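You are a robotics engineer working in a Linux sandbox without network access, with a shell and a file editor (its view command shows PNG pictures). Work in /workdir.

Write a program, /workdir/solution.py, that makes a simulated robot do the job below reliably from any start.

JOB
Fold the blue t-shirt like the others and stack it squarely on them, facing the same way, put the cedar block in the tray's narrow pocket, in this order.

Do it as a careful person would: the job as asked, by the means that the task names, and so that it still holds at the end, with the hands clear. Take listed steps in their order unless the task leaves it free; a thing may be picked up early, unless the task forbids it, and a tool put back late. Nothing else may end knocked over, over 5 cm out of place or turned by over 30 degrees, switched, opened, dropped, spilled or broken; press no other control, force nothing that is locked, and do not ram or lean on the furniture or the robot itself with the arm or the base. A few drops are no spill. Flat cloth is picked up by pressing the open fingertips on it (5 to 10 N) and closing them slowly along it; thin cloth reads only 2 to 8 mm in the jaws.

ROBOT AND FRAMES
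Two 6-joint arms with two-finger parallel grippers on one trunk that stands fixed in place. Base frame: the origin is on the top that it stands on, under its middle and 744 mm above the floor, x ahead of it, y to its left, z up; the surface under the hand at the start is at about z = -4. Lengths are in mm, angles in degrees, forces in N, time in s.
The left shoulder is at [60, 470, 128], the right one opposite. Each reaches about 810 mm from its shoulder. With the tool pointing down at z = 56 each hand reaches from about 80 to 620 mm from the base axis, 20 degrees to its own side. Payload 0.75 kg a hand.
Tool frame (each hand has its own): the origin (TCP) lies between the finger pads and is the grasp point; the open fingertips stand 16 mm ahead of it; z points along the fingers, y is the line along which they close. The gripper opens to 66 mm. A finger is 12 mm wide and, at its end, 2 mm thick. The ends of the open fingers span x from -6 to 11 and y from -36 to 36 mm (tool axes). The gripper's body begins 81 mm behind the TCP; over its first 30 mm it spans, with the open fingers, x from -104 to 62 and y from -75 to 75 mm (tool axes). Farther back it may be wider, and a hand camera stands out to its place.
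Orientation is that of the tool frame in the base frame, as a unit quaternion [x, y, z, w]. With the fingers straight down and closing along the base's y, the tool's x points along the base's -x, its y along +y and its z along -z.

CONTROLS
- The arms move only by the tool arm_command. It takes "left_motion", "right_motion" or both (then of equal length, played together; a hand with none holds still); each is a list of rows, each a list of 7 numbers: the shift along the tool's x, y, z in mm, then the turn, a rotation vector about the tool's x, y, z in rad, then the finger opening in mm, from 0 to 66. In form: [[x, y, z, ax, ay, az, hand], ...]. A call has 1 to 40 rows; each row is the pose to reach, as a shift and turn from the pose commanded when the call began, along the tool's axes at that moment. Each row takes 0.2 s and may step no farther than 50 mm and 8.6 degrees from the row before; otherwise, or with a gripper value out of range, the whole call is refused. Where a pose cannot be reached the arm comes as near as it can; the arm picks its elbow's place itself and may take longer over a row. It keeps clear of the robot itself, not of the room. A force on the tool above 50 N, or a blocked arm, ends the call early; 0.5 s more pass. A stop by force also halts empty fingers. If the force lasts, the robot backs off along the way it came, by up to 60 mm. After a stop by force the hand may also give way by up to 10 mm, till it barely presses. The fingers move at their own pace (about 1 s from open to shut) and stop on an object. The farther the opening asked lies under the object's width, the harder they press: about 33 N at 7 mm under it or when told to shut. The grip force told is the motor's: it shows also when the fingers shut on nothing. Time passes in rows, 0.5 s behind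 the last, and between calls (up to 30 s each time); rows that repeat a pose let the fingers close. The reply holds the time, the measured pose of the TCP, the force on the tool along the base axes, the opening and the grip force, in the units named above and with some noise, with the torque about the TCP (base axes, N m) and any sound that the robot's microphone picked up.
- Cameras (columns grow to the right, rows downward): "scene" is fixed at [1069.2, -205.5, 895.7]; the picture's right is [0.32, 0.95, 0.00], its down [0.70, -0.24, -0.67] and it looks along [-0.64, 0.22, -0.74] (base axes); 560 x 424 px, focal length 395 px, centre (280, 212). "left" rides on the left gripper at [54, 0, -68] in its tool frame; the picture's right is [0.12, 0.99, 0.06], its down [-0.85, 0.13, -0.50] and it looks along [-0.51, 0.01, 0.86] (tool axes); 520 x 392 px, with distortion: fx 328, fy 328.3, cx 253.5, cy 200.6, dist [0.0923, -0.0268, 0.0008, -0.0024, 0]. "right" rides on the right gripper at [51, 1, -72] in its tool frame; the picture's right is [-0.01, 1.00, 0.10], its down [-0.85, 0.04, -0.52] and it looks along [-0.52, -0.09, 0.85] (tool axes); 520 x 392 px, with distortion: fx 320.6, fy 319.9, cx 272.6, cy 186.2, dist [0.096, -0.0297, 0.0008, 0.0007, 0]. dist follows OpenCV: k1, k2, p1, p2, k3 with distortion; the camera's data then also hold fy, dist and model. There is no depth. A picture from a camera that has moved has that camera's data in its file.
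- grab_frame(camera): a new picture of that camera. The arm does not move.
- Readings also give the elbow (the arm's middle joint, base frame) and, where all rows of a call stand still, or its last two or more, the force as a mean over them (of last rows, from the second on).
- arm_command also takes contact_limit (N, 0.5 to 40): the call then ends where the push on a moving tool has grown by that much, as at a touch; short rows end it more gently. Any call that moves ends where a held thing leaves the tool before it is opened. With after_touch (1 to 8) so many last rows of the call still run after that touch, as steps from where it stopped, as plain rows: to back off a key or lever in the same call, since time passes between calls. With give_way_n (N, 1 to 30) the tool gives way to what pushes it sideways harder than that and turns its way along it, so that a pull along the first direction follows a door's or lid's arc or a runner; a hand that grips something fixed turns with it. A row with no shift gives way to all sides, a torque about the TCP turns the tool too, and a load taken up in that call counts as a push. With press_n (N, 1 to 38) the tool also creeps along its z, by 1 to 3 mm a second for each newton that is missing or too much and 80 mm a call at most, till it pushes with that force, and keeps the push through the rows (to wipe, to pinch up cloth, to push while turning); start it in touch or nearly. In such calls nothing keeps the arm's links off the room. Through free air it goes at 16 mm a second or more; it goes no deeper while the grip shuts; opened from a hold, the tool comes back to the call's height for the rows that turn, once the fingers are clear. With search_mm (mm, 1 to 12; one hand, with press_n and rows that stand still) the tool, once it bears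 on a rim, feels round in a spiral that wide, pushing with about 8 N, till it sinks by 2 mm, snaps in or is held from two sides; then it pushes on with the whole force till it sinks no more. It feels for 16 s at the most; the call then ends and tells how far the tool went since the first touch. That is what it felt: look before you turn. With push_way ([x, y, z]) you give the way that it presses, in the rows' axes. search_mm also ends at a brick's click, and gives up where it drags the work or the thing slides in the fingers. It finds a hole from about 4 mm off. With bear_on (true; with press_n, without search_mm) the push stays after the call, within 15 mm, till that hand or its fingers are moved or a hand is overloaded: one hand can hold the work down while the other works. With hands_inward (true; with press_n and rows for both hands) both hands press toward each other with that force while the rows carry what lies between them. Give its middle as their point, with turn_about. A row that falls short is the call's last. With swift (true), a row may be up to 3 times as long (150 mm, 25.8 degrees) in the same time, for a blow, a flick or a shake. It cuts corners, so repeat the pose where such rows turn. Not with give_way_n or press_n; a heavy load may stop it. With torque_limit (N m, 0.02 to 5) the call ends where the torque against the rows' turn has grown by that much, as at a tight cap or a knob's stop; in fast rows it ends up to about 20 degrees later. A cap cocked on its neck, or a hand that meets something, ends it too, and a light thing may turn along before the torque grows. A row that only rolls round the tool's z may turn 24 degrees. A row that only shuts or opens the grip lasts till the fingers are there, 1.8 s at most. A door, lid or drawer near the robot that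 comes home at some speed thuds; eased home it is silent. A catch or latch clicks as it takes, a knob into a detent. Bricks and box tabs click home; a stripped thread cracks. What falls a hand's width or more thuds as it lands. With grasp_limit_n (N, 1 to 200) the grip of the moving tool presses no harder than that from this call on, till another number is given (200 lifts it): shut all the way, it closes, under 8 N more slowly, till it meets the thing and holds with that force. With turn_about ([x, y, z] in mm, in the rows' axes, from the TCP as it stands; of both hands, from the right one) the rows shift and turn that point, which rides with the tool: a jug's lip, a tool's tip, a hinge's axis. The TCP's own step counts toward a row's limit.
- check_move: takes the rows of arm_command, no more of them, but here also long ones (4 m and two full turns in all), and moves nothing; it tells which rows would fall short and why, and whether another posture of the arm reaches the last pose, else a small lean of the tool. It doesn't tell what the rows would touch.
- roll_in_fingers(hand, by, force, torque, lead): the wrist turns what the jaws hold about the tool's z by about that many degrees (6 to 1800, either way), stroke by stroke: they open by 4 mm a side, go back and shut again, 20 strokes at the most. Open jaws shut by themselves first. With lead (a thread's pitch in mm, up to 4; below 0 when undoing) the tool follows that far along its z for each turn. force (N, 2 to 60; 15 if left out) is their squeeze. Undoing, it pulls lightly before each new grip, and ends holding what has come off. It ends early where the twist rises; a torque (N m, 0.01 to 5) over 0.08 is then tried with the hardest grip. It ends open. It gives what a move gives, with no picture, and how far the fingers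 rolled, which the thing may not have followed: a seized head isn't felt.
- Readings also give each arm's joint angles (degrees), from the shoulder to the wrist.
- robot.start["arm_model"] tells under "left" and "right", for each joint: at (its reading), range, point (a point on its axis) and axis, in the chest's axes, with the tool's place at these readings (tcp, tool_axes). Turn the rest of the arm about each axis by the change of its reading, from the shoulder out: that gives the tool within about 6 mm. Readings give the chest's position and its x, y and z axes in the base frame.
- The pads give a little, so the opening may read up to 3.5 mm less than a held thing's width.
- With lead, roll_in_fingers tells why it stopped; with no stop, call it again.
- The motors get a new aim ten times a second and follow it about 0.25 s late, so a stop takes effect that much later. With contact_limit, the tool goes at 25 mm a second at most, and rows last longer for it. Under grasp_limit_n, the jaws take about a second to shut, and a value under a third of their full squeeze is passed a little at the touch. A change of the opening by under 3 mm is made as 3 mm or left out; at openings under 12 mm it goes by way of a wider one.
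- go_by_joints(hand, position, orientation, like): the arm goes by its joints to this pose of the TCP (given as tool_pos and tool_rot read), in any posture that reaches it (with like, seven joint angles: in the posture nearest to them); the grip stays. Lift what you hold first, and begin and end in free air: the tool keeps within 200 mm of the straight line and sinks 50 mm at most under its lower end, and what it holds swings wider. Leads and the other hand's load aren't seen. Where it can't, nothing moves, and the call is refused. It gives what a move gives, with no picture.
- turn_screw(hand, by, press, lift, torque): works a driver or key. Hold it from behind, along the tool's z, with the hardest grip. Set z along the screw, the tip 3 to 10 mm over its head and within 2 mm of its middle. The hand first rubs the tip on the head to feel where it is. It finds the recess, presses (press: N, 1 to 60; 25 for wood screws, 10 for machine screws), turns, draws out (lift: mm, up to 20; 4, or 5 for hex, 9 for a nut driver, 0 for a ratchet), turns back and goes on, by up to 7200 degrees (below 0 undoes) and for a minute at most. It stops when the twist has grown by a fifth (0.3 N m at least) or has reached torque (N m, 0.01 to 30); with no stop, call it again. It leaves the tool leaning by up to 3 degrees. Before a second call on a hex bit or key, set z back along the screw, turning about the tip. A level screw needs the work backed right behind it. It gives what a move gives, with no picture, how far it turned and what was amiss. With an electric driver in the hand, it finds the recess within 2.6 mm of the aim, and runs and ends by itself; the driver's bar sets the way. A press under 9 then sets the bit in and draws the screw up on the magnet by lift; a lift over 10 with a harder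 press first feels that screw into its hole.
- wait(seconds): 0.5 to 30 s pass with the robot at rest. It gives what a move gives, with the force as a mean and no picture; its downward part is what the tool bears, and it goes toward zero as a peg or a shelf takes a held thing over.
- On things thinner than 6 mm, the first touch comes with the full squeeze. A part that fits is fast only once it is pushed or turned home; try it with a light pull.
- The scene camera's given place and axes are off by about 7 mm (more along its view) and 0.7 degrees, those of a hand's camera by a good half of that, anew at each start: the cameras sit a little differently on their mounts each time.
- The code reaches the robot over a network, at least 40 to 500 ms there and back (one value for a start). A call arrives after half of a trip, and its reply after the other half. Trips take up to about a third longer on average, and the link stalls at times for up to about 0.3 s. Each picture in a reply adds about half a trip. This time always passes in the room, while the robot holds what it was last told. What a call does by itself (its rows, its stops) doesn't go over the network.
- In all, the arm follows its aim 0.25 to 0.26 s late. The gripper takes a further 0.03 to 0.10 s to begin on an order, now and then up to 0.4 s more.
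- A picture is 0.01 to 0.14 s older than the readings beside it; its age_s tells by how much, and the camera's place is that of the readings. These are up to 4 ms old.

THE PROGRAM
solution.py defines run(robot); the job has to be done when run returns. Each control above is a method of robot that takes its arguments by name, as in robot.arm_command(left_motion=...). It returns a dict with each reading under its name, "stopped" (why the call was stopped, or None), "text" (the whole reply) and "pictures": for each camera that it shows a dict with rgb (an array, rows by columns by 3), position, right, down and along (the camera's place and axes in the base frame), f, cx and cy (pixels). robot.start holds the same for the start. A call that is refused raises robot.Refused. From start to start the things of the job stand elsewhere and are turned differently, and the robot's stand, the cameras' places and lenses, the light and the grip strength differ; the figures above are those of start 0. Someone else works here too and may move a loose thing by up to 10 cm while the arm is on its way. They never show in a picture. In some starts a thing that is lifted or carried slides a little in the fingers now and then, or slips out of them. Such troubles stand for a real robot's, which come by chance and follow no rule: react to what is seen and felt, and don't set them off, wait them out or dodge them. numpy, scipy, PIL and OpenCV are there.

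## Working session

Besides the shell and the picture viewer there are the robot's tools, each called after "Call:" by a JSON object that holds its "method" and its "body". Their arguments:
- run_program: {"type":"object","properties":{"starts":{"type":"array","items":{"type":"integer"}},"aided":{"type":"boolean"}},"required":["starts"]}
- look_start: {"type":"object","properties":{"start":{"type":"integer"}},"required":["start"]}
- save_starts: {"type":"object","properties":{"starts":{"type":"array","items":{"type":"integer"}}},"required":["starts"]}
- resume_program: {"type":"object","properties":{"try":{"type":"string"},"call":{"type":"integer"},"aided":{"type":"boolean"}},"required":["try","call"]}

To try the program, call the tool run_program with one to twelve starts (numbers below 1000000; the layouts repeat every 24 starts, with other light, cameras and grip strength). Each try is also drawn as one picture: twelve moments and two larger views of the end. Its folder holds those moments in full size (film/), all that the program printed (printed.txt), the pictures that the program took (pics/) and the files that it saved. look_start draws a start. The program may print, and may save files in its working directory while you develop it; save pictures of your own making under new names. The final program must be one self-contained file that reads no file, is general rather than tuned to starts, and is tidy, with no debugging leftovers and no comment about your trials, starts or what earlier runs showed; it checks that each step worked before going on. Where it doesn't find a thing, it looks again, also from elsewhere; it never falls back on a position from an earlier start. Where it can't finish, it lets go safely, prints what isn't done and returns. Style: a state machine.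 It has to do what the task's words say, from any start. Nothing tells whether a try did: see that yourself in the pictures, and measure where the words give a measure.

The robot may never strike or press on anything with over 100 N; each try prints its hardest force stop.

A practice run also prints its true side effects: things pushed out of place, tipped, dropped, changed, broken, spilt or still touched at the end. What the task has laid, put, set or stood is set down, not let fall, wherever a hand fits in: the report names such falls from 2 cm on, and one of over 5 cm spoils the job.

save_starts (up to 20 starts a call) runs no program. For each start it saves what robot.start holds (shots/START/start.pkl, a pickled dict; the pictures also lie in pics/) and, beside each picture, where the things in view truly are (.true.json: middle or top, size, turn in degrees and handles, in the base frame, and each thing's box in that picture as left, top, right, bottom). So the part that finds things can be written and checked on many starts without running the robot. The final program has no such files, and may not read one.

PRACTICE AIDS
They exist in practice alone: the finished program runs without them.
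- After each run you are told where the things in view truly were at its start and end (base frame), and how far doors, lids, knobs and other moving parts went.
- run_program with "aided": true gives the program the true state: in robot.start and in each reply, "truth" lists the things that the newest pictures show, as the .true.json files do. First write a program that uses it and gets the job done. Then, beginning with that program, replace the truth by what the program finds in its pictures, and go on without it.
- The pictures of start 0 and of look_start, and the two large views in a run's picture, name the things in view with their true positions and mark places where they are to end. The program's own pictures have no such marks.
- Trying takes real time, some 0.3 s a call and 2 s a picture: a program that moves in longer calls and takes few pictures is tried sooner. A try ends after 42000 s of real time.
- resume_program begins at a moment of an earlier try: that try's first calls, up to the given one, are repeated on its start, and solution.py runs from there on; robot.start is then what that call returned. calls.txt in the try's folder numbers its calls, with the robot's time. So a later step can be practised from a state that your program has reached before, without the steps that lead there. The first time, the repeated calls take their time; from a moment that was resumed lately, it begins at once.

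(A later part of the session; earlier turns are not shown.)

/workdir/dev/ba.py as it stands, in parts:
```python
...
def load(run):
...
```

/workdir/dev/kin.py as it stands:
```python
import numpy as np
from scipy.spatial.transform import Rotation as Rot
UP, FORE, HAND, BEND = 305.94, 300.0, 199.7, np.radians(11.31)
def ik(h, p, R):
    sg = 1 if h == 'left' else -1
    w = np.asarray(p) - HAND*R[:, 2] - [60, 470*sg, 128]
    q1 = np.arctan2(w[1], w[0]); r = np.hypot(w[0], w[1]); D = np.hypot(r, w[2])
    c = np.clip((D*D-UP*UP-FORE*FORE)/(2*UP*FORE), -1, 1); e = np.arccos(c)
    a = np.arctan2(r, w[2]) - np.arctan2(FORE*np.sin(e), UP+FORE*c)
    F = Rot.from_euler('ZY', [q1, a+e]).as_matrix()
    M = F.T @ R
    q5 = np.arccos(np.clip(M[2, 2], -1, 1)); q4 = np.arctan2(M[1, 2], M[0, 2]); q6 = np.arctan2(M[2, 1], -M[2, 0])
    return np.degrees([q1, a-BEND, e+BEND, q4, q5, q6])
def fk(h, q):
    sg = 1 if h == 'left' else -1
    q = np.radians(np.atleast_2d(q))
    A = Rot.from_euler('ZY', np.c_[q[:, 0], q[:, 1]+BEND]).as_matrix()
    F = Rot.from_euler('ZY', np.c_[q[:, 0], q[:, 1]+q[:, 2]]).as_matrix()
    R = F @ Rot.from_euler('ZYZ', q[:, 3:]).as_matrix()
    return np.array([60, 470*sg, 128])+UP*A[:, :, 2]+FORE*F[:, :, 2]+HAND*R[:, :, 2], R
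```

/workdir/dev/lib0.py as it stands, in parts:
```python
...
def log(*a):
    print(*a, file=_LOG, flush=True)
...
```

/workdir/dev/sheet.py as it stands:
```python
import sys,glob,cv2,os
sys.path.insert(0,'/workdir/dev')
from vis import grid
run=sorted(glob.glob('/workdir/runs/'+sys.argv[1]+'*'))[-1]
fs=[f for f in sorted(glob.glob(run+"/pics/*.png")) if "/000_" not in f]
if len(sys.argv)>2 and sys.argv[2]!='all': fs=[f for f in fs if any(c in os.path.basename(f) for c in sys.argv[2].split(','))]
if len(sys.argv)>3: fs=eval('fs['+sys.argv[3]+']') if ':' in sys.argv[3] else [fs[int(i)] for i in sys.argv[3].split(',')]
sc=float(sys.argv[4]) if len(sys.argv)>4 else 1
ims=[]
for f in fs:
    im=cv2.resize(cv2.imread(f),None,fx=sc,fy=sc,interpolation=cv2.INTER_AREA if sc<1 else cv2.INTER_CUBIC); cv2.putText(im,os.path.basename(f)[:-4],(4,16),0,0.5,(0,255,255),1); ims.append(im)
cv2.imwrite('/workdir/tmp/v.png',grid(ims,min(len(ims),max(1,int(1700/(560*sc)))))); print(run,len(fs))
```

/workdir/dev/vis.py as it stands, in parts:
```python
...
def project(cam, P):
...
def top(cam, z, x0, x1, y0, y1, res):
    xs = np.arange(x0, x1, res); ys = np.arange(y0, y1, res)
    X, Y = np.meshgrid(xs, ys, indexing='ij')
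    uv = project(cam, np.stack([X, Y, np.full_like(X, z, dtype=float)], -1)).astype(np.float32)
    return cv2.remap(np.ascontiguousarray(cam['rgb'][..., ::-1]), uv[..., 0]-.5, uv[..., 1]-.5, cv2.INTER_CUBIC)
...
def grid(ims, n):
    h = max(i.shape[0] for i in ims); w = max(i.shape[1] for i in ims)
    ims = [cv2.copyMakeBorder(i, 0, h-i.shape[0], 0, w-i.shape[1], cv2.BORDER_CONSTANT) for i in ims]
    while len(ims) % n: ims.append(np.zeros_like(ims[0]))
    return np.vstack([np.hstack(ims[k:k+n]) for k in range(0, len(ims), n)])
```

View /workdir/tmp/v.png

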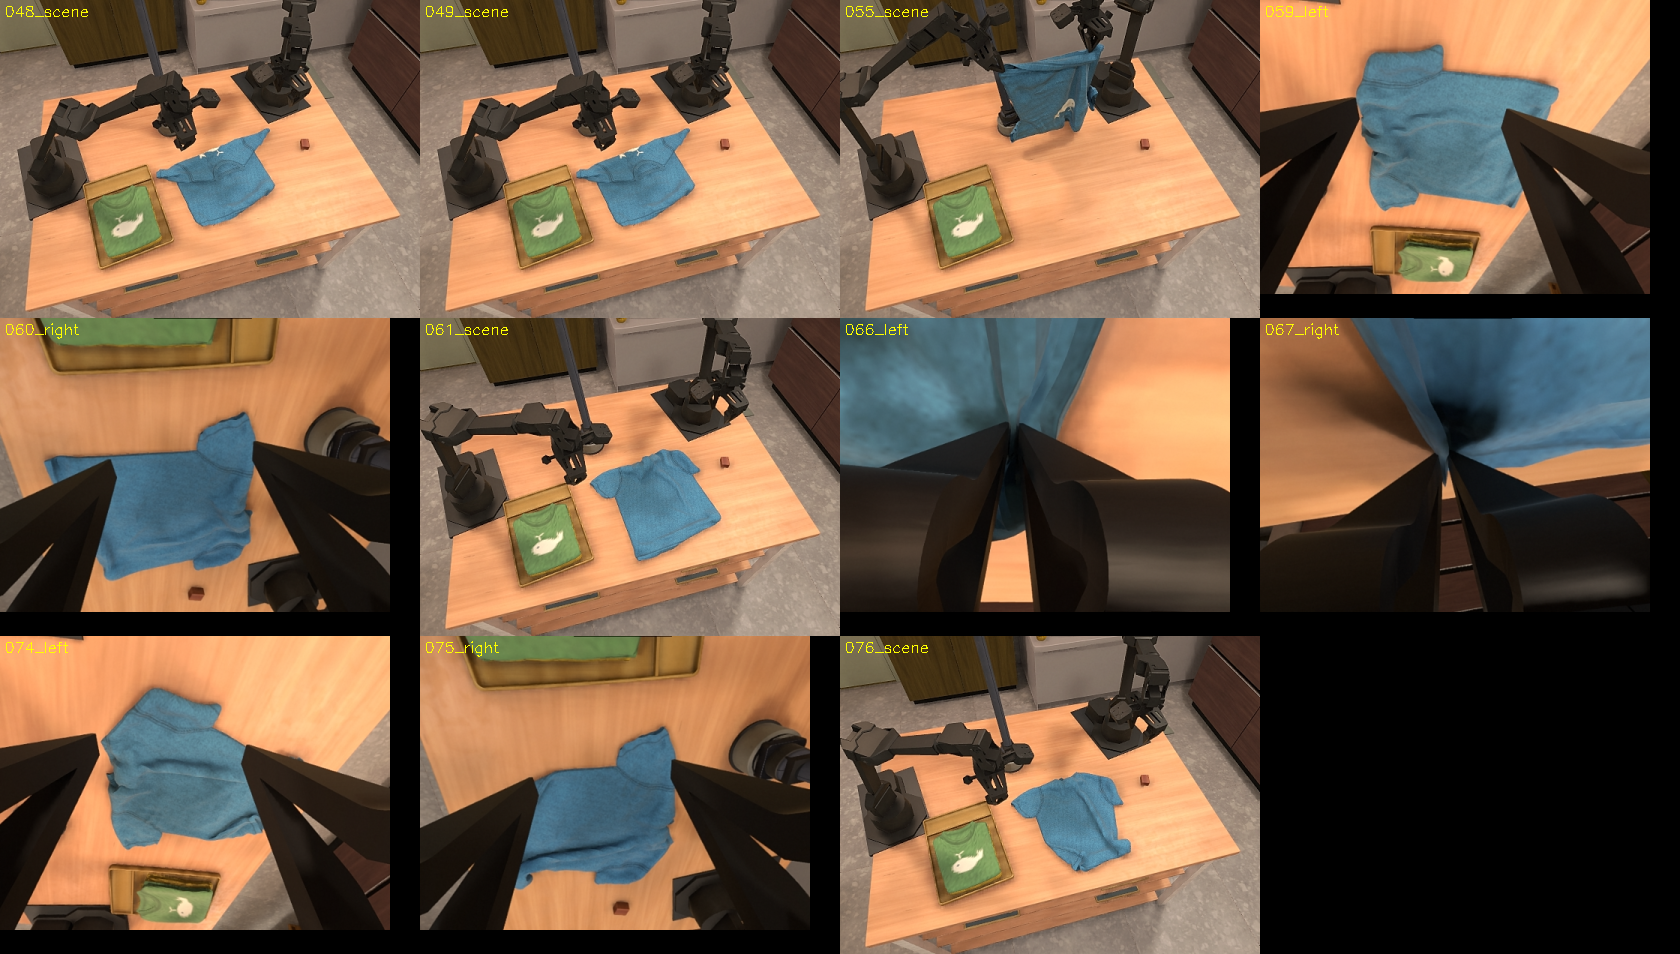

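View /workdir/tmp/p.png

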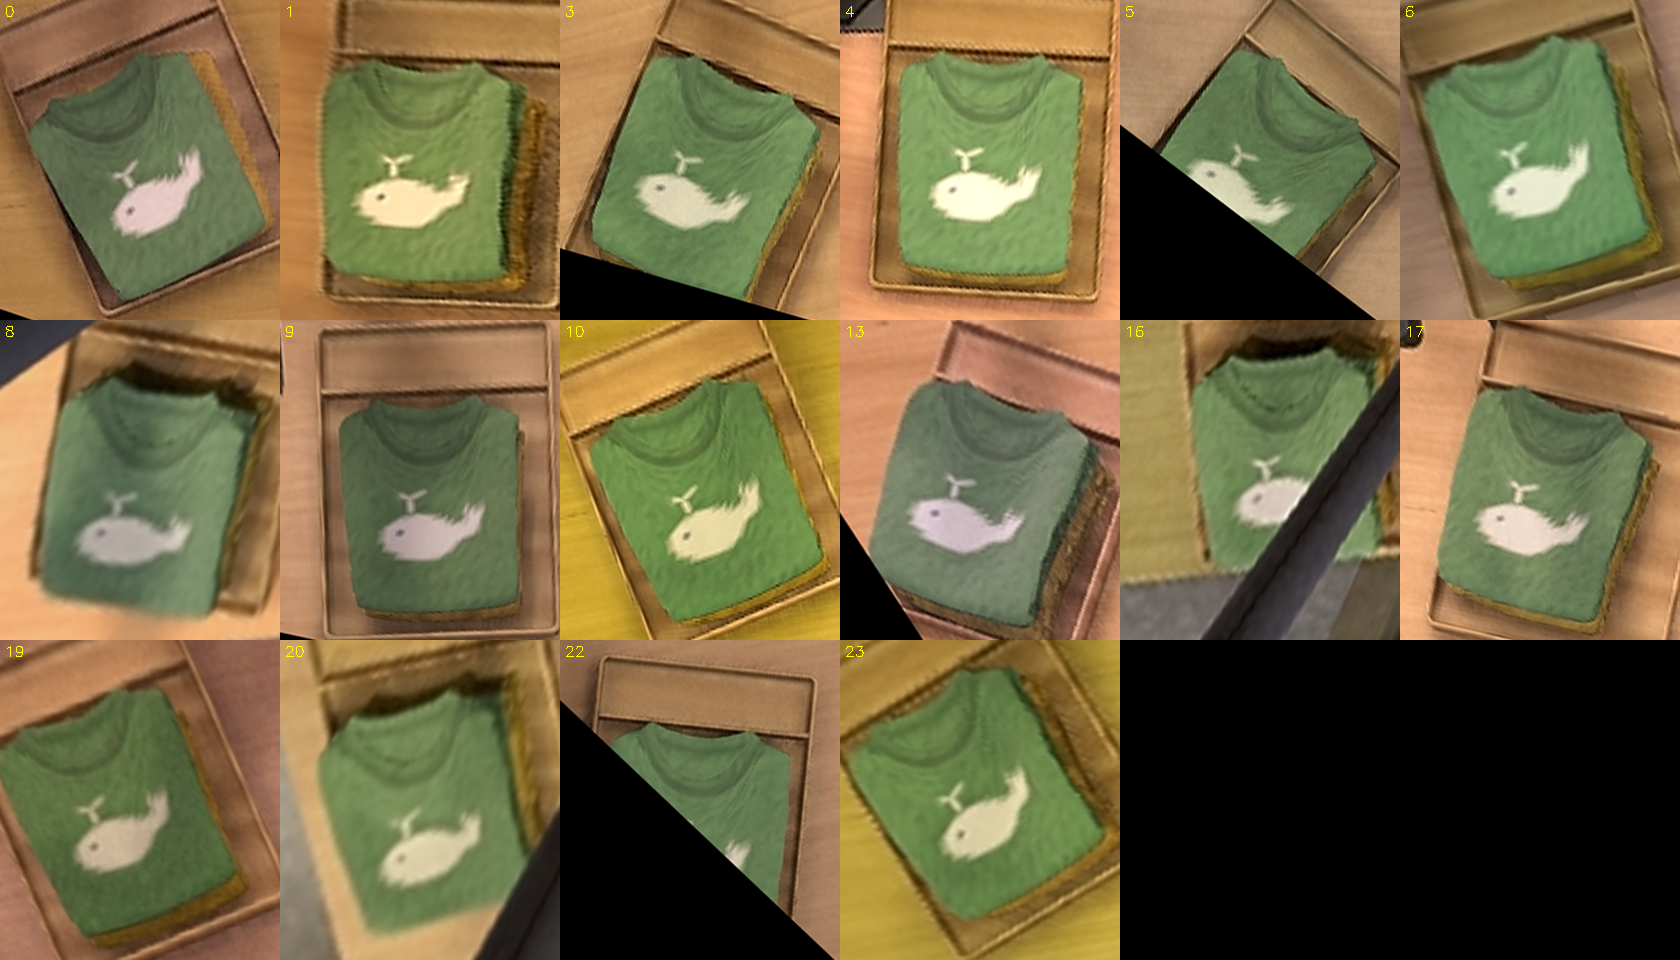

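```bash
cd /workdir && cat dev/e8.py; cat dev/ba2.py | head -120; cat > tmp/f.py <<'E'
import sys,pickle; sys.path.insert(0,'dev')
from kin import *
np.set_printoptions(precision=2,suppress=True,linewidth=170)
for run in ['011_start0','011_start7','011_start17','004_start4','005_start12']:
  L=pickle.load(open(f'runs/{run}/log.pkl','rb'))
  for h in('left','right'):
    rows=[];prev=None
    for e in L:
        if len(e)<3: break
        tag,rep,cmd=e
        if h+'_tool_pos' not in rep: continue
        qm=ik(h,np.array(rep[h+'_tool_pos']),Rot.from_quat(rep[h+'_tool_rot']).as_matrix()); qc=ik(h,*cmd[h])
        if prev is not None and np.abs(qc-prev).max()>3 and not rep['stopped'] and 'reach' not in rep['text'] and rep[h+'_tool_pos'][2]>40 and np.abs(qm-qc).max()<5: rows.append((qc,qm-qc,qc-prev))
        prev=qc
    if len(rows)<6: continue
    Q,E,D=[np.array(x) for x in zip(*rows)]
    q=np.radians(Q); p,R=fk(h,Q); rad=np.c_[np.cos(q[:,0]),np.sin(q[:,0])]
    a=UP*np.sin(q[:,1]+BEND); b=FORE*np.sin(q[:,1]+q[:,2]); c=HAND*(R[:,:2,2]*rad).sum(1)
    print(run,h,len(rows))
    for j in range(6):
        m=np.abs(D[:,j])>3
        X=[np.sign(D[:,j])]
        if j==1: X+=[a/300,b/300]
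        if j==2: X+=[b/300]
        if j in(1,2,4): X+=[c/200]
        X=np.array(X).T
        w=np.linalg.lstsq(X[m],E[m,j],rcond=None)[0]
        print('   J',j+1,m.sum(),w,'res',np.round(np.median(np.abs(X[m]@w-E[m,j])),2),np.round(np.std(X[m]@w-E[m,j]),2))
E
python3 tmp/f.py; python3 -c "
import pickle
S=pickle.load(open('shots/0/start.pkl','rb')); print(S['arm_model']['left']); print(S['arm_model']['right']); print(S.keys())"
```

```text
def run(robot):
    d = Dev(robot)
    rng = np.random.default_rng(1)
    zt = thing(robot.start, 'cedar')['foot_top_z'][0]
    try:
        for h, sg in (('left', 1), ('right', -1)):
            d.joints(h, [330, 480*sg, 280], tool_rot(0))
        for h, sg in (('left', 1), ('right', -1)):
            poses = []
            while len(poses) < 26:
                p = np.array([rng.uniform(160, 520), sg*rng.uniform(0, 420), rng.uniform(150, 340)])
                yaw = -sg*rng.uniform(-70, 130)
                R = tool_rot(yaw, rng.uniform(0, 30), rng.uniform(0, 360))
                q = ik(h, p, R)
                if np.linalg.norm(p-200*R[:, 2]-SH[h]) < 575 and 25 < q[4] < 115 and np.linalg.norm((p-SH[h])[:2]) > 260 and np.linalg.norm((p-100*R[:, 2])[:2]) > 220 and abs(q[5]) < 150:
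                    poses.append((yaw, p, R))
            poses.sort(key=lambda a: a[0])
            for yaw, p, R in poses:
                r = d.move(**{h: [(p, R, 66)]}, step=48, tag='cal '+h)
                if 'out of reach' in r['text']: d.joints(h, p, R)
                d.pic(h)
            d.joints(h, [300, 150*sg, 150], tool_rot(0))
            for xy, yaw, w in (([300, 130*sg], 0, 0), ([300, 130*sg], 0, 66), ([300, 130*sg], -90*sg, 66), ([170, 150*sg], -90*sg, 0), ([170, -60*sg], -90*sg, 0), ([400, 0], -45*sg, 0), ([470, 100*sg], 0, 0)):
                R = tool_rot(yaw)
                d.move(**{h: [([*xy, zt+70], R, w), ([*xy, zt+40], R, w)]}, step=48, tag='pre '+h)
                d.move(**{h: [([*xy, zt], None, w)]}, step=5, contact_limit=4, tag='touch '+h)
                d.pic('scene')
                d.joints(h, [*xy, zt+70], R)
            for xy, yaw in (([300, 130*sg], 0), ([460, -30*sg], 0)):
                pinch4(d, {h: (xy, yaw)}, zt)
                d.move(**{h: [(d.cmd[h][0]-d.cmd[h][1][:, 2]*40, None, 30)]}, tag='off')
                d.joints(h, [300, 150*sg, 150], tool_rot(0))
            d.joints(h, [330, 480*sg, 280], tool_rot(0))
    finally:
        d.save()
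from ba import *
def setup(run):
    V,M=load(run); T=truth(int(run.split('start')[1])); blk=np.array(T['cedar block']['centre'])
    obs=[]
    for i,v in enumerate(V):
        v['q']=ik(v['h'],v['p'],v['R']); v['mp']=v['R'].T@(v['pc']-v['p']); v['mR']=v['R'].T@v['Rc']
        uv=project(v['cam'],blk[None])[0]
        if not(0<uv[0]<520 and 0<uv[1]<392): continue
        rgb=cv2.GaussianBlur(v['cam']['rgb'].astype(np.float32),(0,0),.8)+3; rg=np.log(rgb[...,0]/rgb[...,1])
        x0,y0=int(max(uv[0]-70,0)),int(max(uv[1]-70,0)); w=rg[y0:y0+140,x0:x0+140]; br=rgb[y0:y0+140,x0:x0+140,0]
        if (br>80).sum()<100: continue
        base=np.median(w[br>80]); m=((w>base+.17)&(br>60)).astype(np.uint8)
        n,lab,st,ce=cv2.connectedComponentsWithStats(m)
        if n<2: continue
        k=1+st[1:,4].argmax(); dist=np.linalg.norm(blk-v['pc']); area=st[k,4]*(dist/320)**2
        ring=cv2.dilate((lab==k).astype(np.uint8),np.ones((11,11)))>0
        if 1200<area<4000 and (br[ring]<45).mean()<.01 and not(ring[0].any() or ring[-1].any() or ring[:,0].any() or ring[:,-1].any()):
            obs.append((i,norm_pts(v['cam'],[ce[k]+[x0,y0]])[0]))
    return V,M,blk,obs
groups={'joint':(6,3.),'world':(3,3.),'azim':(3,3.),'tool':(3,3.),'mount':(3,.4),'camp':(3,3.),'jrot':(6,3.),'flex':(3,2.),'back':(6,.5),'pos':(3,3.),'lin':(9,2.)}
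def fit(S,use,verbose=True):
    V,M,blk,obs=S; I,J,A,B=flat(M)
    H=np.array([v['h']=='right' for v in V]).astype(int); Q=np.array([v['q'] for v in V]); mp=np.array([v['mp'] for v in V]); mR=np.array([v['mR'] for v in V])
    sgn=np.sign(np.diff(Q,axis=0,prepend=Q[:1])); sig=np.concatenate([[groups[g][1]]*groups[g][0] for g in use]); m=len(sig)
    sh=np.array([[60,470,128],[60,-470,128]])[H]; P=np.array([v['p'] for v in V])
    Az=Rot.from_euler('z',Q[:,:1],degrees=True).as_matrix()
    rv=lambda w:Rot.from_rotvec(np.radians(w)).as_matrix()
    def cams(x):
        x=(x.reshape(2,m)*sig)[H]; g={k:np.zeros((len(V),n)) for k,(n,_) in groups.items()}; o=0
        for k in use: g[k]=x[:,o:o+groups[k][0]]; o+=groups[k][0]
        q=Q+g['joint']+g['back']*sgn; r=np.radians(Q)
        q[:,1]+=g['flex'][:,0]*np.linalg.norm((P-sh)[:,:2],axis=1)/500; q[:,3]+=g['flex'][:,1]*np.sin(r[:,3]); q[:,4]+=g['flex'][:,2]*np.sin(r[:,1]+r[:,2]+r[:,4])
        p,_=fk('left',q); p=p-[60,470,128]+sh+g['pos']; _,R=fk('left',q+g['jrot'])
        R=rv(g['world']+np.einsum('nij,nj->ni',Az,g['azim'])+np.einsum('nij,nj->ni',g['lin'].reshape(-1,3,3),(P*[1,1,1]-sh*[0,.4,0]-[330,0,240])/200))@R@rv(g['tool'])
        return p+np.einsum('nij,nj->ni',R,mp+g['camp']),R@rv(g['mount'])@mR,p
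    oi=np.array([o[0] for o in obs]); ob=np.array([o[1] for o in obs])
    def res(x,s):
        pc,Rc,_=cams(x); e=epi(I,J,A,B,pc,Rc)
        d=np.einsum('nji,nj->ni',Rc[oi],blk-pc[oi]); d=320*(d/np.linalg.norm(d,axis=1)[:,None]-ob)[:,:2].ravel()
        return np.r_[e/np.sqrt(1+(e/s)**2),d/np.sqrt(1+(d/s/4)**2),x]
    x=np.zeros(2*m)
    for s in(20,4,1): r=least_squares(res,x,args=(s,),max_nfev=25); x=r.x
    e=res(x,1e3); dp=cams(x)[2]-P
    print(use,'cost',round(r.cost),'med',np.median(abs(e[:len(I)])).round(2),'blk',len(oi),np.median(abs(e[len(I):-len(x)])).round(2),'tcp shift',dp[H==0].mean(0),dp[H==1].mean(0))
    if verbose: print(x.reshape(2,m)*sig)
if __name__=='__main__':
  for run in('011_start0','011_start17','011_start7'):
    S=setup(run); print(run)
    for use in eval(sys.argv[1]): fit(S,use+['mount','camp'],len(sys.argv)>2)
011_start0 left 37
   J 1 31 [-0.13] res 0.15 0.2
   J 2 33 [-0.6   0.65  0.47 -0.37] res 0.23 0.35
   J 3 36 [-0.61  0.83  1.13] res 0.36 0.47
   J 4 25 [-0.23] res 0.16 0.19
   J 5 33 [-0.21 -0.36] res 0.29 0.35
   J 6 29 [-0.34] res 0.23 0.27
011_start0 right 39
   J 1 30 [-0.25] res 0.22 0.27
   J 2 32 [-0.44  0.48  0.89 -0.31] res 0.26 0.39
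   J 3 34 [-0.63  0.7  -0.37] res 0.23 0.43
   J 4 28 [-0.43] res 0.74 0.42
   J 5 34 [-0.21  0.8 ] res 0.15 0.29
   J 6 29 [-0.46] res 0.24 0.31
011_start7 left 39
   J 1 31 [-0.16] res 0.11 0.15
   J 2 35 [-0.6   1.06  0.4  -0.28] res 0.19 0.31
   J 3 38 [-0.57  0.72  0.93] res 0.18 0.35
   J 4 25 [-0.22] res 0.14 0.24
   J 5 35 [-0.22 -0.29] res 0.19 0.29
   J 6 29 [-0.42] res 0.09 0.18
011_start7 right 41
   J 1 31 [-0.31] res 0.14 0.2
   J 2 33 [-0.48  0.39  0.92 -0.45] res 0.19 0.31
   J 3 36 [-0.58  0.49 -0.13] res 0.15 0.32
   J 4 28 [-0.48] res 0.22 0.26
   J 5 36 [-0.2 -0.1] res 0.17 0.31
   J 6 30 [-0.53] res 0.16 0.24
011_start17 left 40
   J 1 31 [-0.14] res 0.17 0.27
   J 2 35 [-0.53  1.04  0.39  0.11] res 0.23 0.42
   J 3 38 [-0.53  0.73  0.07] res 0.17 0.35
   J 4 25 [-0.31] res 0.13 0.24
   J 5 36 [-0.18  0.18] res 0.21 0.32
   J 6 29 [-0.28] res 0.2 0.26
011_start17 right 42
   J 1 31 [-0.37] res 0.18 0.33
   J 2 34 [-0.49  0.39  0.96 -0.11] res 0.39 0.45
   J 3 36 [-0.67  0.88 -0.38] res 0.37 0.54
   J 4 28 [-0.45] res 0.54 0.4
   J 5 37 [-0.22  0.29] res 0.27 0.34
   J 6 30 [-0.41] res 0.34 0.4
005_start12 left 9
   J 1 1 [-0.43] res 0.0 0.0
   J 2 5 [-0.44 -0.32  0.77  0.  ] res 0.11 0.25
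   J 3 9 [-0.57  1.18  0.  ] res 0.71 1.2
   J 4 0 [0.] res nan nan
   J 5 9 [-0.4 -0. ] res 0.2 0.55
   J 6 1 [-0.48] res 0.0 0.0
005_start12 right 15
   J 1 3 [-0.29] res 0.22 0.25
   J 2 9 [-0.39  0.11  0.71  0.  ] res 0.15 0.28
   J 3 15 [-0.4   0.78 -0.  ] res 0.37 0.77
   J 4 0 [0.] res nan nan
   J 5 15 [-0.16 -0.  ] res 0.11 0.39
   J 6 3 [-0.29] res 0.42 0.28
{'at': [15.42, -13.85, 0.0, 90.65, -0.02, 104.31, 15.4], 'range': [[-175.0, 175.0], [-104.0, 70.0], [0.0, 0.0], [2.0, 178.0], [-175.0, 175.0], [-105.0, 126.0], [-175.0, 175.0]], 'point': [[60.0, 470.0, -48.0], [60.0, 470.0, 0.0], [60.0, 470.0, 0.0], [46.5, 473.7, 305.6], [234.2, 421.9, 351.2], [328.1, 396.0, 374.1], [326.1, 396.6, 269.3]], 'axis': [[0.0, 0.0, -1.0], [0.266, 0.964, 0.0], [0.0, 0.0, 0.0], [0.266, 0.964, 0.0], [-0.9385, 0.2589, -0.2283], [0.2659, 0.964, 0.0003], [0.0186, -0.0054, 0.9998]], 'slides': [False, False, False, False, False, False, False], 'tcp': [324.4, 397.1, 174.4], 'tool_axes': [[-0.9998, -0.0005, 0.0178], [-0.0004, 1.0, 0.0054], [-0.0178, 0.0054, -0.9998]]}
{'at': [0.01, -3.72, 0.0, 99.49, -0.14, 85.46, 0.29], 'range': [[-175.0, 175.0], [-104.0, 70.0], [0.0, 0.0], [2.0, 178.0], [-175.0, 175.0], [-105.0, 126.0], [-175.0, 175.0]], 'point': [[60.0, -470.0, -48.0], [60.0, -470.0, 0.0], [60.0, -470.0, 0.0], [99.9, -470.0, 303.3], [298.9, -470.0, 283.2], [398.4, -470.0, 273.1], [396.2, -470.2, 168.4]], 'axis': [[0.0, 0.0, 1.0], [-0.0001, 1.0, 0.0], [0.0, 0.0, 0.0], [-0.0001, 1.0, 0.0], [0.9949, 0.0001, -0.1005], [-0.0004, 1.0, -0.0025], [-0.0213, -0.0025, -0.9998]], 'slides': [False, False, False, False, False, False, False], 'tcp': [394.2, -470.5, 73.4], 'tool_axes': [[-0.9998, 0.0055, 0.0205], [0.0054, 1.0, -0.0026], [-0.0205, -0.0025, -0.9998]]}
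dict_keys(['stopped', 'text', 'time', 'left_tool_pos', 'left_tool_rot', 'left_wrist_force', 'left_moment', 'left_grip_width', 'left_grasp_force', 'left_joint angles', 'left_elbow', 'right_tool_pos', 'right_tool_rot', 'right_wrist_force', 'right_moment', 'right_grip_width', 'right_grasp_force', 'right_joint angles', 'right_elbow', 'chest position', 'chest axes', 'pictures', 'arm_model'])
numpy/_core/fromnumeric.py:3860: RuntimeWarning: Mean of empty slice.
  return _methods._mean(a, axis=axis, dtype=dtype,
numpy/_core/_methods.py:144: RuntimeWarning: invalid value encountered in scalar divide
  ret = ret.dtype.type(ret / rcount)
numpy/_core/_methods.py:222: RuntimeWarning: Degrees of freedom <= 0 for slice
  ret = _var(a, axis=axis, dtype=dtype, out=out, ddof=ddof,
numpy/_core/_methods.py:180: RuntimeWarning: invalid value encountered in divide
  arrmean = um.true_divide(arrmean, div, out=arrmean,
numpy/_core/_methods.py:214: RuntimeWarning: invalid value encountered in scalar divide
  ret = ret.dtype.type(ret / rcount)
```

```bash
cd /workdir && cat > tmp/g.py <<'E'
import sys,pickle; sys.path.insert(0,'dev')
from kin import *
np.set_printoptions(precision=1,suppress=True,linewidth=170)
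n=0
for run in ['011_start0','011_start7','011_start17','008_start4']:
  L=pickle.load(open(f'runs/{run}/log.pkl','rb'))
  for i,(tag,rep,cmd) in enumerate(L):
    if tag.startswith('pinch'):
        if n==0: print(rep['text']); print([k for k in rep])
        n+=1
        for h in('left','right'):
            if rep[h+'_tool_pos'][2]<40:
                print(run,h,'dt',round(rep['time']-L[i-1][1]['time'],1))
                for k in(-1,0,1): print('   ',L[i+k][0],np.array(L[i+k][1][h+'_tool_pos']),'cmd',L[i+k][2][h][0],'F',L[i+k][1][h+'_wrist_force'],L[i+k][1][h+'_grip_width'])
E
python3 tmp/g.py
```

```text
time: 93.2
left_tool_pos: [300.5, 123.5, 11.9]
left_tool_rot: [0.0, 1.0, -0.008, 0.003]
left_wrist_force: [1.2, -3.7, 5.2]
left_mean force: [1.34, -2.06, 4.44]
left_moment: [-0.11, 0.04, 0.02]
left_grip_width: 0.0
left_grasp_force: 25.7
left_joint angles: [55.1, 22.8, 0.0, 101.7, 0.4, 54.6, 54.8]
left_elbow: [158.2, 330.1, 381.0]
right_tool_pos: [329.7, -479.1, 271.3]
right_tool_rot: [0.0, 1.0, 0.001, -0.017]
right_wrist_force: [-0.7, 0.6, -1.0]
right_mean force: [-0.2, 0.44, -0.13]
right_moment: [-0.05, 0.03, -0.03]
right_grip_width: 66.0
right_grasp_force: 0.1
right_joint angles: [-1.9, -15.1, 0.0, 97.9, 0.0, 99.2, -2.0]
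right_elbow: [39.1, -469.1, 432.9]
left joints allow a turn about the tool's z of: [230.0, -120.0]
chest position: [-0.0, 0.2, 127.9]
chest axes: [[1.0, 0.0, 0.0], [0.0, 1.0, 0.0], [0.0, 0.0, 1.0]]
['stopped', 'text', 'time', 'left_tool_pos', 'left_tool_rot', 'left_wrist_force', 'left_mean force', 'left_moment', 'left_grip_width', 'left_grasp_force', 'left_joint angles', 'left_elbow', 'right_tool_pos', 'right_tool_rot', 'right_wrist_force', 'right_mean force', 'right_moment', 'right_grip_width', 'right_grasp_force', 'right_joint angles', 'right_elbow', "left joints allow a turn about the tool's z of", 'chest position', 'chest axes', 'truth', 'pictures']
011_start0 left dt 2.3
    near n=2 [301.2 130.3  23.2] cmd [299.5 128.   24.9] F [0.5, -0.8, 2.5] 35.6
    pinch n=6 [300.5 123.5  11.9] cmd [299.5 128.   24.9] F [1.2, -3.7, 5.2] 0.0
    off n=1 [297.1 135.   33. ] cmd [299.5 128.   51.9] F [0.5, 1.2, -2.8] 30.1
011_start0 left dt 2.2
    near n=2 [446.7 -32.3  22.8] cmd [447.6 -35.   30.3] F [1.3, -1.2, 1.8] 36.0
    pinch n=6 [447.9 -38.   10.4] cmd [447.6 -35.   30.3] F [-3.3, 3.6, 2.8] 0.0
    off n=1 [427.5 -30.6  24.5] cmd [421.9 -35.   41. ] F [5.4, -10.3, -1.8] 30.1
011_start0 right dt 2.3
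    near n=2 [ 301.6 -129.7   21.9] cmd [ 300.9 -127.7   24.4] F [1.4, 1.0, 1.6] 35.6
    pinch n=6 [ 301.6 -127.8    9.7] cmd [ 300.9 -127.7   24.4] F [-0.7, -0.1, 8.8] 0.0
    off n=1 [ 298.  -135.5   32.8] cmd [ 300.9 -127.7   49.7] F [-0.7, -1.7, -3.8] 30.1
011_start0 right dt 2.2
    near n=2 [446.1  31.6  21.9] cmd [446.9  34.   29.6] F [0.9, 1.5, 1.8] 36.0
    pinch n=6 [446.4  38.6  11.3] cmd [446.9  34.   29.6] F [-3.6, -4.0, 3.8] 0.0
    off n=1 [428.3  31.8  21.7] cmd [421.2  34.   41.9] F [4.4, 11.3, -0.9] 30.1
011_start7 left dt 2.4
    near n=2 [300.5 130.1  24.1] cmd [300.  129.3  26. ] F [1.3, -0.3, 1.8] 35.6
    pinch n=6 [300.6 130.1  13.1] cmd [300.  129.3  26. ] F [0.7, 1.7, 6.9] 0.0
    off n=1 [296.7 136.2  39.5] cmd [300.  129.3  53.1] F [0.9, -0.1, -2.5] 30.0
011_start7 left dt 2.2
    near n=2 [446.8 -31.   23.1] cmd [447.2 -33.4  30.8] F [1.2, -1.0, 3.0] 36.0
    pinch n=6 [445.7 -37.6  20.4] cmd [447.2 -33.4  30.8] F [-0.8, -0.1, 3.6] 0.0
    off n=1 [424.1 -30.1  30. ] cmd [421.5 -33.4  51. ] F [4.4, -10.9, -2.0] 30.0
011_start7 right dt 2.2
    near n=2 [ 300.8 -130.9   23.8] cmd [ 298.9 -127.7   26.3] F [1.1, 0.5, 1.7] 35.6
    pinch n=6 [ 299.9 -146.4   12.1] cmd [ 298.9 -127.7   26.3] F [-5.5, -16.1, 13.5] 0.0
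    off n=1 [ 296.1 -135.4   42.5] cmd [ 298.9 -127.7   52.1] F [0.1, -0.7, -3.4] 30.0
011_start7 right dt 2.2
    near n=2 [446.7  31.1  22.2] cmd [447.1  33.8  29.7] F [-0.1, 1.4, 1.5] 36.0
    pinch n=6 [448.3  29.3  17.4] cmd [447.1  33.8  29.7] F [-6.2, -6.6, 7.1] 0.0
    off n=1 [425.8  31.   29.3] cmd [421.4  33.8  48. ] F [4.2, 9.0, -2.8] 30.0
011_start17 left dt 2.8
    near n=2 [299.3 129.8  26.7] cmd [301.6 128.8  29. ] F [-0.4, -0.7, 2.6] 35.5
    pinch n=6 [301.  138.   15.9] cmd [301.6 128.8  29. ] F [-1.7, 6.6, 6.6] 0.0
    off n=1 [299.  136.7  46.7] cmd [301.6 128.8  55.9] F [-0.1, 0.8, -3.1] 30.0
011_start17 left dt 2.6
    near n=2 [446.4 -31.3  24.9] cmd [446.9 -34.1  32.8] F [1.0, 0.9, 2.0] 36.0
    pinch n=6 [448.4 -34.3  19.5] cmd [446.9 -34.1  32.8] F [-3.7, 4.6, 5.7] 0.0
    off n=1 [426.9 -29.2  28.4] cmd [420.7 -34.1  49.7] F [4.2, -10.6, -2.3] 30.0
011_start17 right dt 2.5
    near n=2 [ 301.5 -129.2   26.2] cmd [ 299.6 -128.9   29.5] F [0.2, 0.3, 2.6] 35.5
    pinch n=6 [ 300.2 -123.6   18.1] cmd [ 299.6 -128.9   29.5] F [0.5, 2.9, 5.4] 0.0
    off n=1 [ 296.7 -136.    44. ] cmd [ 299.6 -128.9   58.1] F [-0.2, -0.2, -3.3] 30.0
011_start17 right dt 2.7
    near n=2 [446.8  33.3  26.4] cmd [446.   35.5  33. ] F [0.4, 0.9, 2.1] 36.0
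    pinch n=6 [448.5  39.1  15.3] cmd [446.   35.5  33. ] F [-7.4, -9.8, 4.4] 0.0
    off n=1 [431.4  30.   25.6] cmd [419.8  35.5  45.5] F [4.2, 7.1, -2.0] 30.0
008_start4 left dt 3.2
    near n=2 [479.8 330.9  23. ] cmd [481.6 332.4  26.2] F [0.2, -0.4, 2.0] 44.2
    pinch n=6 [480.2 330.8  14.5] cmd [481.6 332.4  26.2] F [1.0, -1.3, 9.3] 3.1
    move n=10 [449.  332.2 341.6] cmd [450. 338. 350.] F [-5.8, 0.8, -5.3] 3.1
008_start4 right dt 3.2
    near n=2 [350.1 -30.4  22.9] cmd [349.7 -27.8  27.7] F [1.8, 0.1, 2.0] 44.5
    pinch n=6 [365.9 -41.3  11.3] cmd [349.7 -27.8  27.7] F [4.5, -3.9, 8.8] 5.2
    move n=10 [ 449.1 -110.6  329.1] cmd [ 450. -118.  350.] F [1.4, 2.1, -2.8] 4.7
008_start4 left dt 2.6
    near n=2 [414.  160.7  21.2] cmd [414.3 157.6  25.6] F [1.1, 1.5, 1.8] 43.9
    pinch n=6 [415.7 159.3  16.1] cmd [414.3 157.6  25.6] F [0.8, 1.8, 9.1] 5.2
    move n=11 [210.9 236.5 308.1] cmd [210. 240. 320.] F [-0.3, -2.1, -2.7] 5.2
008_start4 right dt 2.6
    near n=2 [436.6 -57.1  23.1] cmd [441.1 -56.9  22.9] F [-0.9, -0.5, 1.7] 44.2
    pinch n=6 [440.2 -57.3  12.9] cmd [441.1 -56.9  22.9] F [3.0, 2.6, 9.9] 2.6
    move n=11 [211.  -13.9 302.6] cmd [210. -20. 320.] F [0.3, 1.7, -3.6] 2.6
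```

```bash
cd /workdir && cat dev/ba.py; cd dev; time python3 ba2.py "[['joint','flex']]" v 2>&1 | tail -20
```

```text
import sys,pickle,os; sys.path.insert(0,'/workdir/dev')
from vis import *; from kin import *
from scipy.optimize import least_squares
from scipy.sparse import lil_matrix
np.set_printoptions(suppress=True,linewidth=200,precision=2)
def cam_R(c):
    M=np.stack([c['right'],c['down'],c['along']],1); U,_,V=np.linalg.svd(M); return U@V
def norm_pts(c,uv):
    K=np.array([[c['f'],0,c['cx']],[0,c.get('fy',c['f']),c['cy']],[0,0,1]])
    x=cv2.undistortPoints(np.asarray(uv,np.float64).reshape(-1,1,2)+0.5,K,np.array(c.get('dist',[0]*5),float)).reshape(-1,2)
    x=np.c_[x,np.ones(len(x))]; return x/np.linalg.norm(x,axis=1)[:,None]
def load(run):
    f=f'/workdir/tmp/feat_{run}.pkl'
    if os.path.exists(f): return pickle.load(open(f,'rb'))
    L=pickle.load(open(f'/workdir/runs/{run}/log.pkl','rb'))
    V=[]; sift=cv2.SIFT_create(1500,contrastThreshold=0.012); prev=None
    for tag,r,c in L:
        if tag in('pic left','pic right'):
            h=tag[4:]; cam=r['pictures'][h]
            V.append(dict(h=h,cam=cam,p=np.array(prev[h+'_tool_pos']),R=Rot.from_quat(prev[h+'_tool_rot']).as_matrix()))
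        elif 'left_tool_pos' in r: prev=r
    for h in('left','right'):
        mx=np.percentile([cv2.blur(v['cam']['rgb'].max(2),(3,3)) for v in V if v['h']==h],80,axis=0)
        mask=cv2.erode((mx>85).astype(np.uint8),np.ones((15,15)))
        for v in V:
            if v['h']==h:
                g=cv2.cvtColor(v['cam']['rgb'],cv2.COLOR_RGB2GRAY)
                k,d=sift.detectAndCompute(g,mask); v['uv']=np.array([x.pt for x in k]); v['d']=d
                v['ray']=norm_pts(v['cam'],v['uv']) if len(k) else np.zeros((0,3)); v['Rc']=cam_R(v['cam']); v['pc']=np.array(v['cam']['position'])
    M=[]; bf=cv2.BFMatcher()
    for i in range(len(V)):
        for j in range(i):
            if len(V[i]['ray'])<5 or len(V[j]['ray'])<5: continue
            m=[a for a,b in bf.knnMatch(V[i]['d'],V[j]['d'],k=2) if a.distance<0.72*b.distance]
            if len(m)<8: continue
            a=V[i]['ray'][[x.queryIdx for x in m]]; b=V[j]['ray'][[x.trainIdx for x in m]]
            t=V[j]['pc']-V[i]['pc']; t/=np.linalg.norm(t)
            ok=abs((np.cross(a@V[i]['Rc'].T,b@V[j]['Rc'].T))@t)<0.15
            a,b=a[ok],b[ok]
            if len(np.unique(b,axis=0))<8: continue
            E,inl=cv2.findEssentialMat(a[:,:2]/a[:,2:],b[:,:2]/b[:,2:],np.eye(3),cv2.RANSAC,0.999,1.2/320)
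            inl=inl.ravel()>0
            if inl.sum()>=9: M.append((i,j,a[inl],b[inl]))
    pickle.dump((V,M),open(f,'wb')); return V,M
def epi(I,J,A,B,pc,Rc):
    a=np.einsum('nij,nj->ni',Rc[I],A); b=np.einsum('nij,nj->ni',Rc[J],B); t=pc[J]-pc[I]; t/=np.linalg.norm(t,axis=1)[:,None]
    na=np.cross(t,a); nb=np.cross(t,b)
    return 320*(na*b).sum(1)/np.sqrt((na**2).sum(1)+(nb**2).sum(1))
def flat(M):
    return (np.concatenate([[m[0]]*len(m[2]) for m in M]),np.concatenate([[m[1]]*len(m[2]) for m in M]),np.vstack([m[2] for m in M]),np.vstack([m[3] for m in M]))
if __name__=='__main__':
    V,M=load(sys.argv[1]); I,J,A,B=flat(M); n=len(V); print(len(M),len(I))
    P=np.array([v['p'] for v in V]); pc0=np.array([v['pc'] for v in V]); Rc0=np.array([v['Rc'] for v in V])
    def res(x,s):
        x=x.reshape(n,6); D=Rot.from_rotvec(np.radians(x[:,:3])).as_matrix()
        pc=P+np.einsum('nij,nj->ni',D,pc0-P)+x[:,3:]
        e=epi(I,J,A,B,pc,D@Rc0)
        return np.r_[e/np.sqrt(1+(e/s)**2)/0.4,(x[:,:3]/5).ravel(),(x[:,3:]/4).ravel()]
    S=lil_matrix((len(I)+6*n,6*n))
    for k in range(6): S[np.arange(len(I)),I*6+k]=1; S[np.arange(len(I)),J*6+k]=1
    for i in range(n):
        for k in range(3): S[len(I)+3*i+k,6*i+k]=1; S[len(I)+3*n+3*i+k,6*i+3+k]=1
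    x=np.zeros(6*n)
    for s in(20,4,1): x=least_squares(res,x,args=(s,),max_nfev=15).x
    print('median px',np.median(abs(res(x,100)[:len(I)]))*.4)
    x=x.reshape(n,6); pickle.dump(x,open(f'/workdir/tmp/x_{sys.argv[1]}.pkl','wb'))
    for i,v in enumerate(V):
        c=(I==i).sum()+(J==i).sum()
        if c>100: print(v['h'][0],c,np.round(ik(v['h'],v['p'],v['R'])).astype(int),'world',x[i,:3],'tool',v['R'].T@x[i,:3],'dp',np.round(x[i,3:],1))
011_start0
['joint', 'flex', 'mount', 'camp'] cost 302 med 0.44 blk 7 0.58 tcp shift [-3.86  1.76  8.57] [0.23 0.38 4.23]
[[-1.31 -0.4  -0.52  2.14  1.51 -1.84 -0.53 -0.5   0.79 -0.93  0.52 -0.01  0.09 -1.69 -0.35]
 [ 0.23 -0.15 -0.75 -0.39  0.58 -0.39  0.12 -0.32  0.43  0.03  0.58  0.01 -2.8  -1.01  1.08]]
011_start17
['joint', 'flex', 'mount', 'camp'] cost 425 med 0.38 blk 4 0.38 tcp shift [-0.19 -5.62 -0.1 ] [ 0.78 -8.35 -0.21]
[[-0.14 -0.8   0.56 -0.98 -1.93  1.7   0.46 -0.38  0.16 -0.21  0.05  0.07  3.   -3.48 -2.04]
 [ 0.68  0.6  -0.34 -3.39  2.19  1.53 -0.28 -0.01  0.1  -0.19  0.14  0.1   1.47 -4.47  3.26]]
011_start7
['joint', 'flex', 'mount', 'camp'] cost 262 med 0.45 blk 9 0.48 tcp shift [0.73 2.19 1.04] [ 2.08 10.01  2.73]
[[ 1.66  0.42 -0.91 -2.59  1.26  1.09  0.05  0.13  0.61  0.13  0.19  0.04  6.72 -0.59 -9.67]
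 [-0.28  0.25 -1.13  2.41 -1.23  1.29  0.37 -0.42  0.2   0.17  0.23  0.05  6.63 -1.52 -0.13]]
real	0m4.080s
user	0m7.728s
sys	0m0.172s
```

```bash
cd /workdir && python3 dev/sheet.py 011_start7 left,right ::2 0.55
```

```text
/workdir/runs/011_start7 26
```

View /workdir/tmp/v.png

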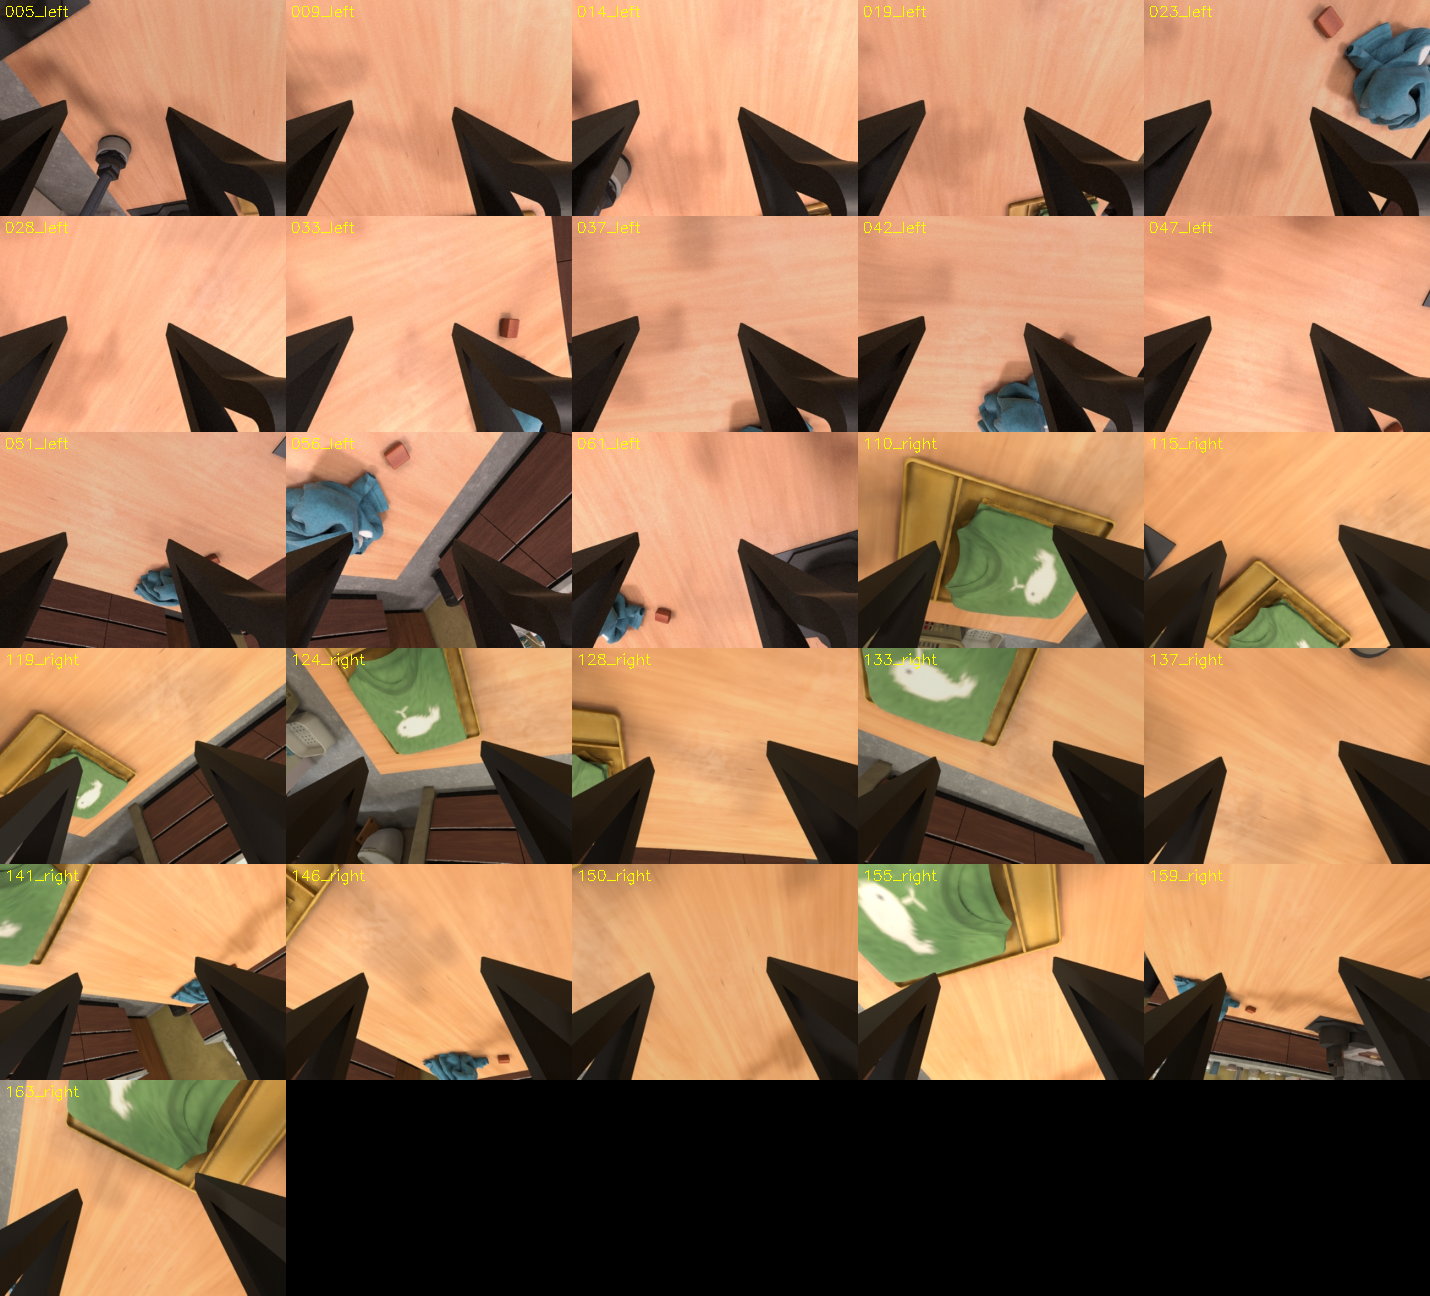

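```bash
cd /workdir && cat > tmp/h.py <<'E'
import sys,pickle; sys.path.insert(0,'dev')
from vis import *
ims=[]
for run in ['011_start0','011_start7','011_start17']:
  L=pickle.load(open(f'runs/{run}/log.pkl','rb'))
  for h in('left','right'):
    C=[r['pictures'][h] for t,r,c in L if t=='pic '+h]
    mx=np.percentile([c['rgb'].max(2) for c in C],80,axis=0).astype(np.uint8)
    def sc(c):
        uv=project(c,np.array([[330,0,0.]]))[0]; return np.hypot(uv[0]-260,uv[1]-120)
    for c in sorted(C,key=sc)[:2]:
        t=top(c,-4,130,530,-200,200,1.0).astype(np.float32); g=np.log(t.mean(2)+5)
        b=cv2.GaussianBlur(g,(0,0),1.2)-cv2.GaussianBlur(g,(0,0),7)
        ims.append(np.repeat(np.clip(128+b*3000,0,255).astype(np.uint8)[...,None],3,2))
cv2.imwrite('tmp/v.png',grid(ims,4))
E
python3 tmp/h.py
```

```text
(no output)
```

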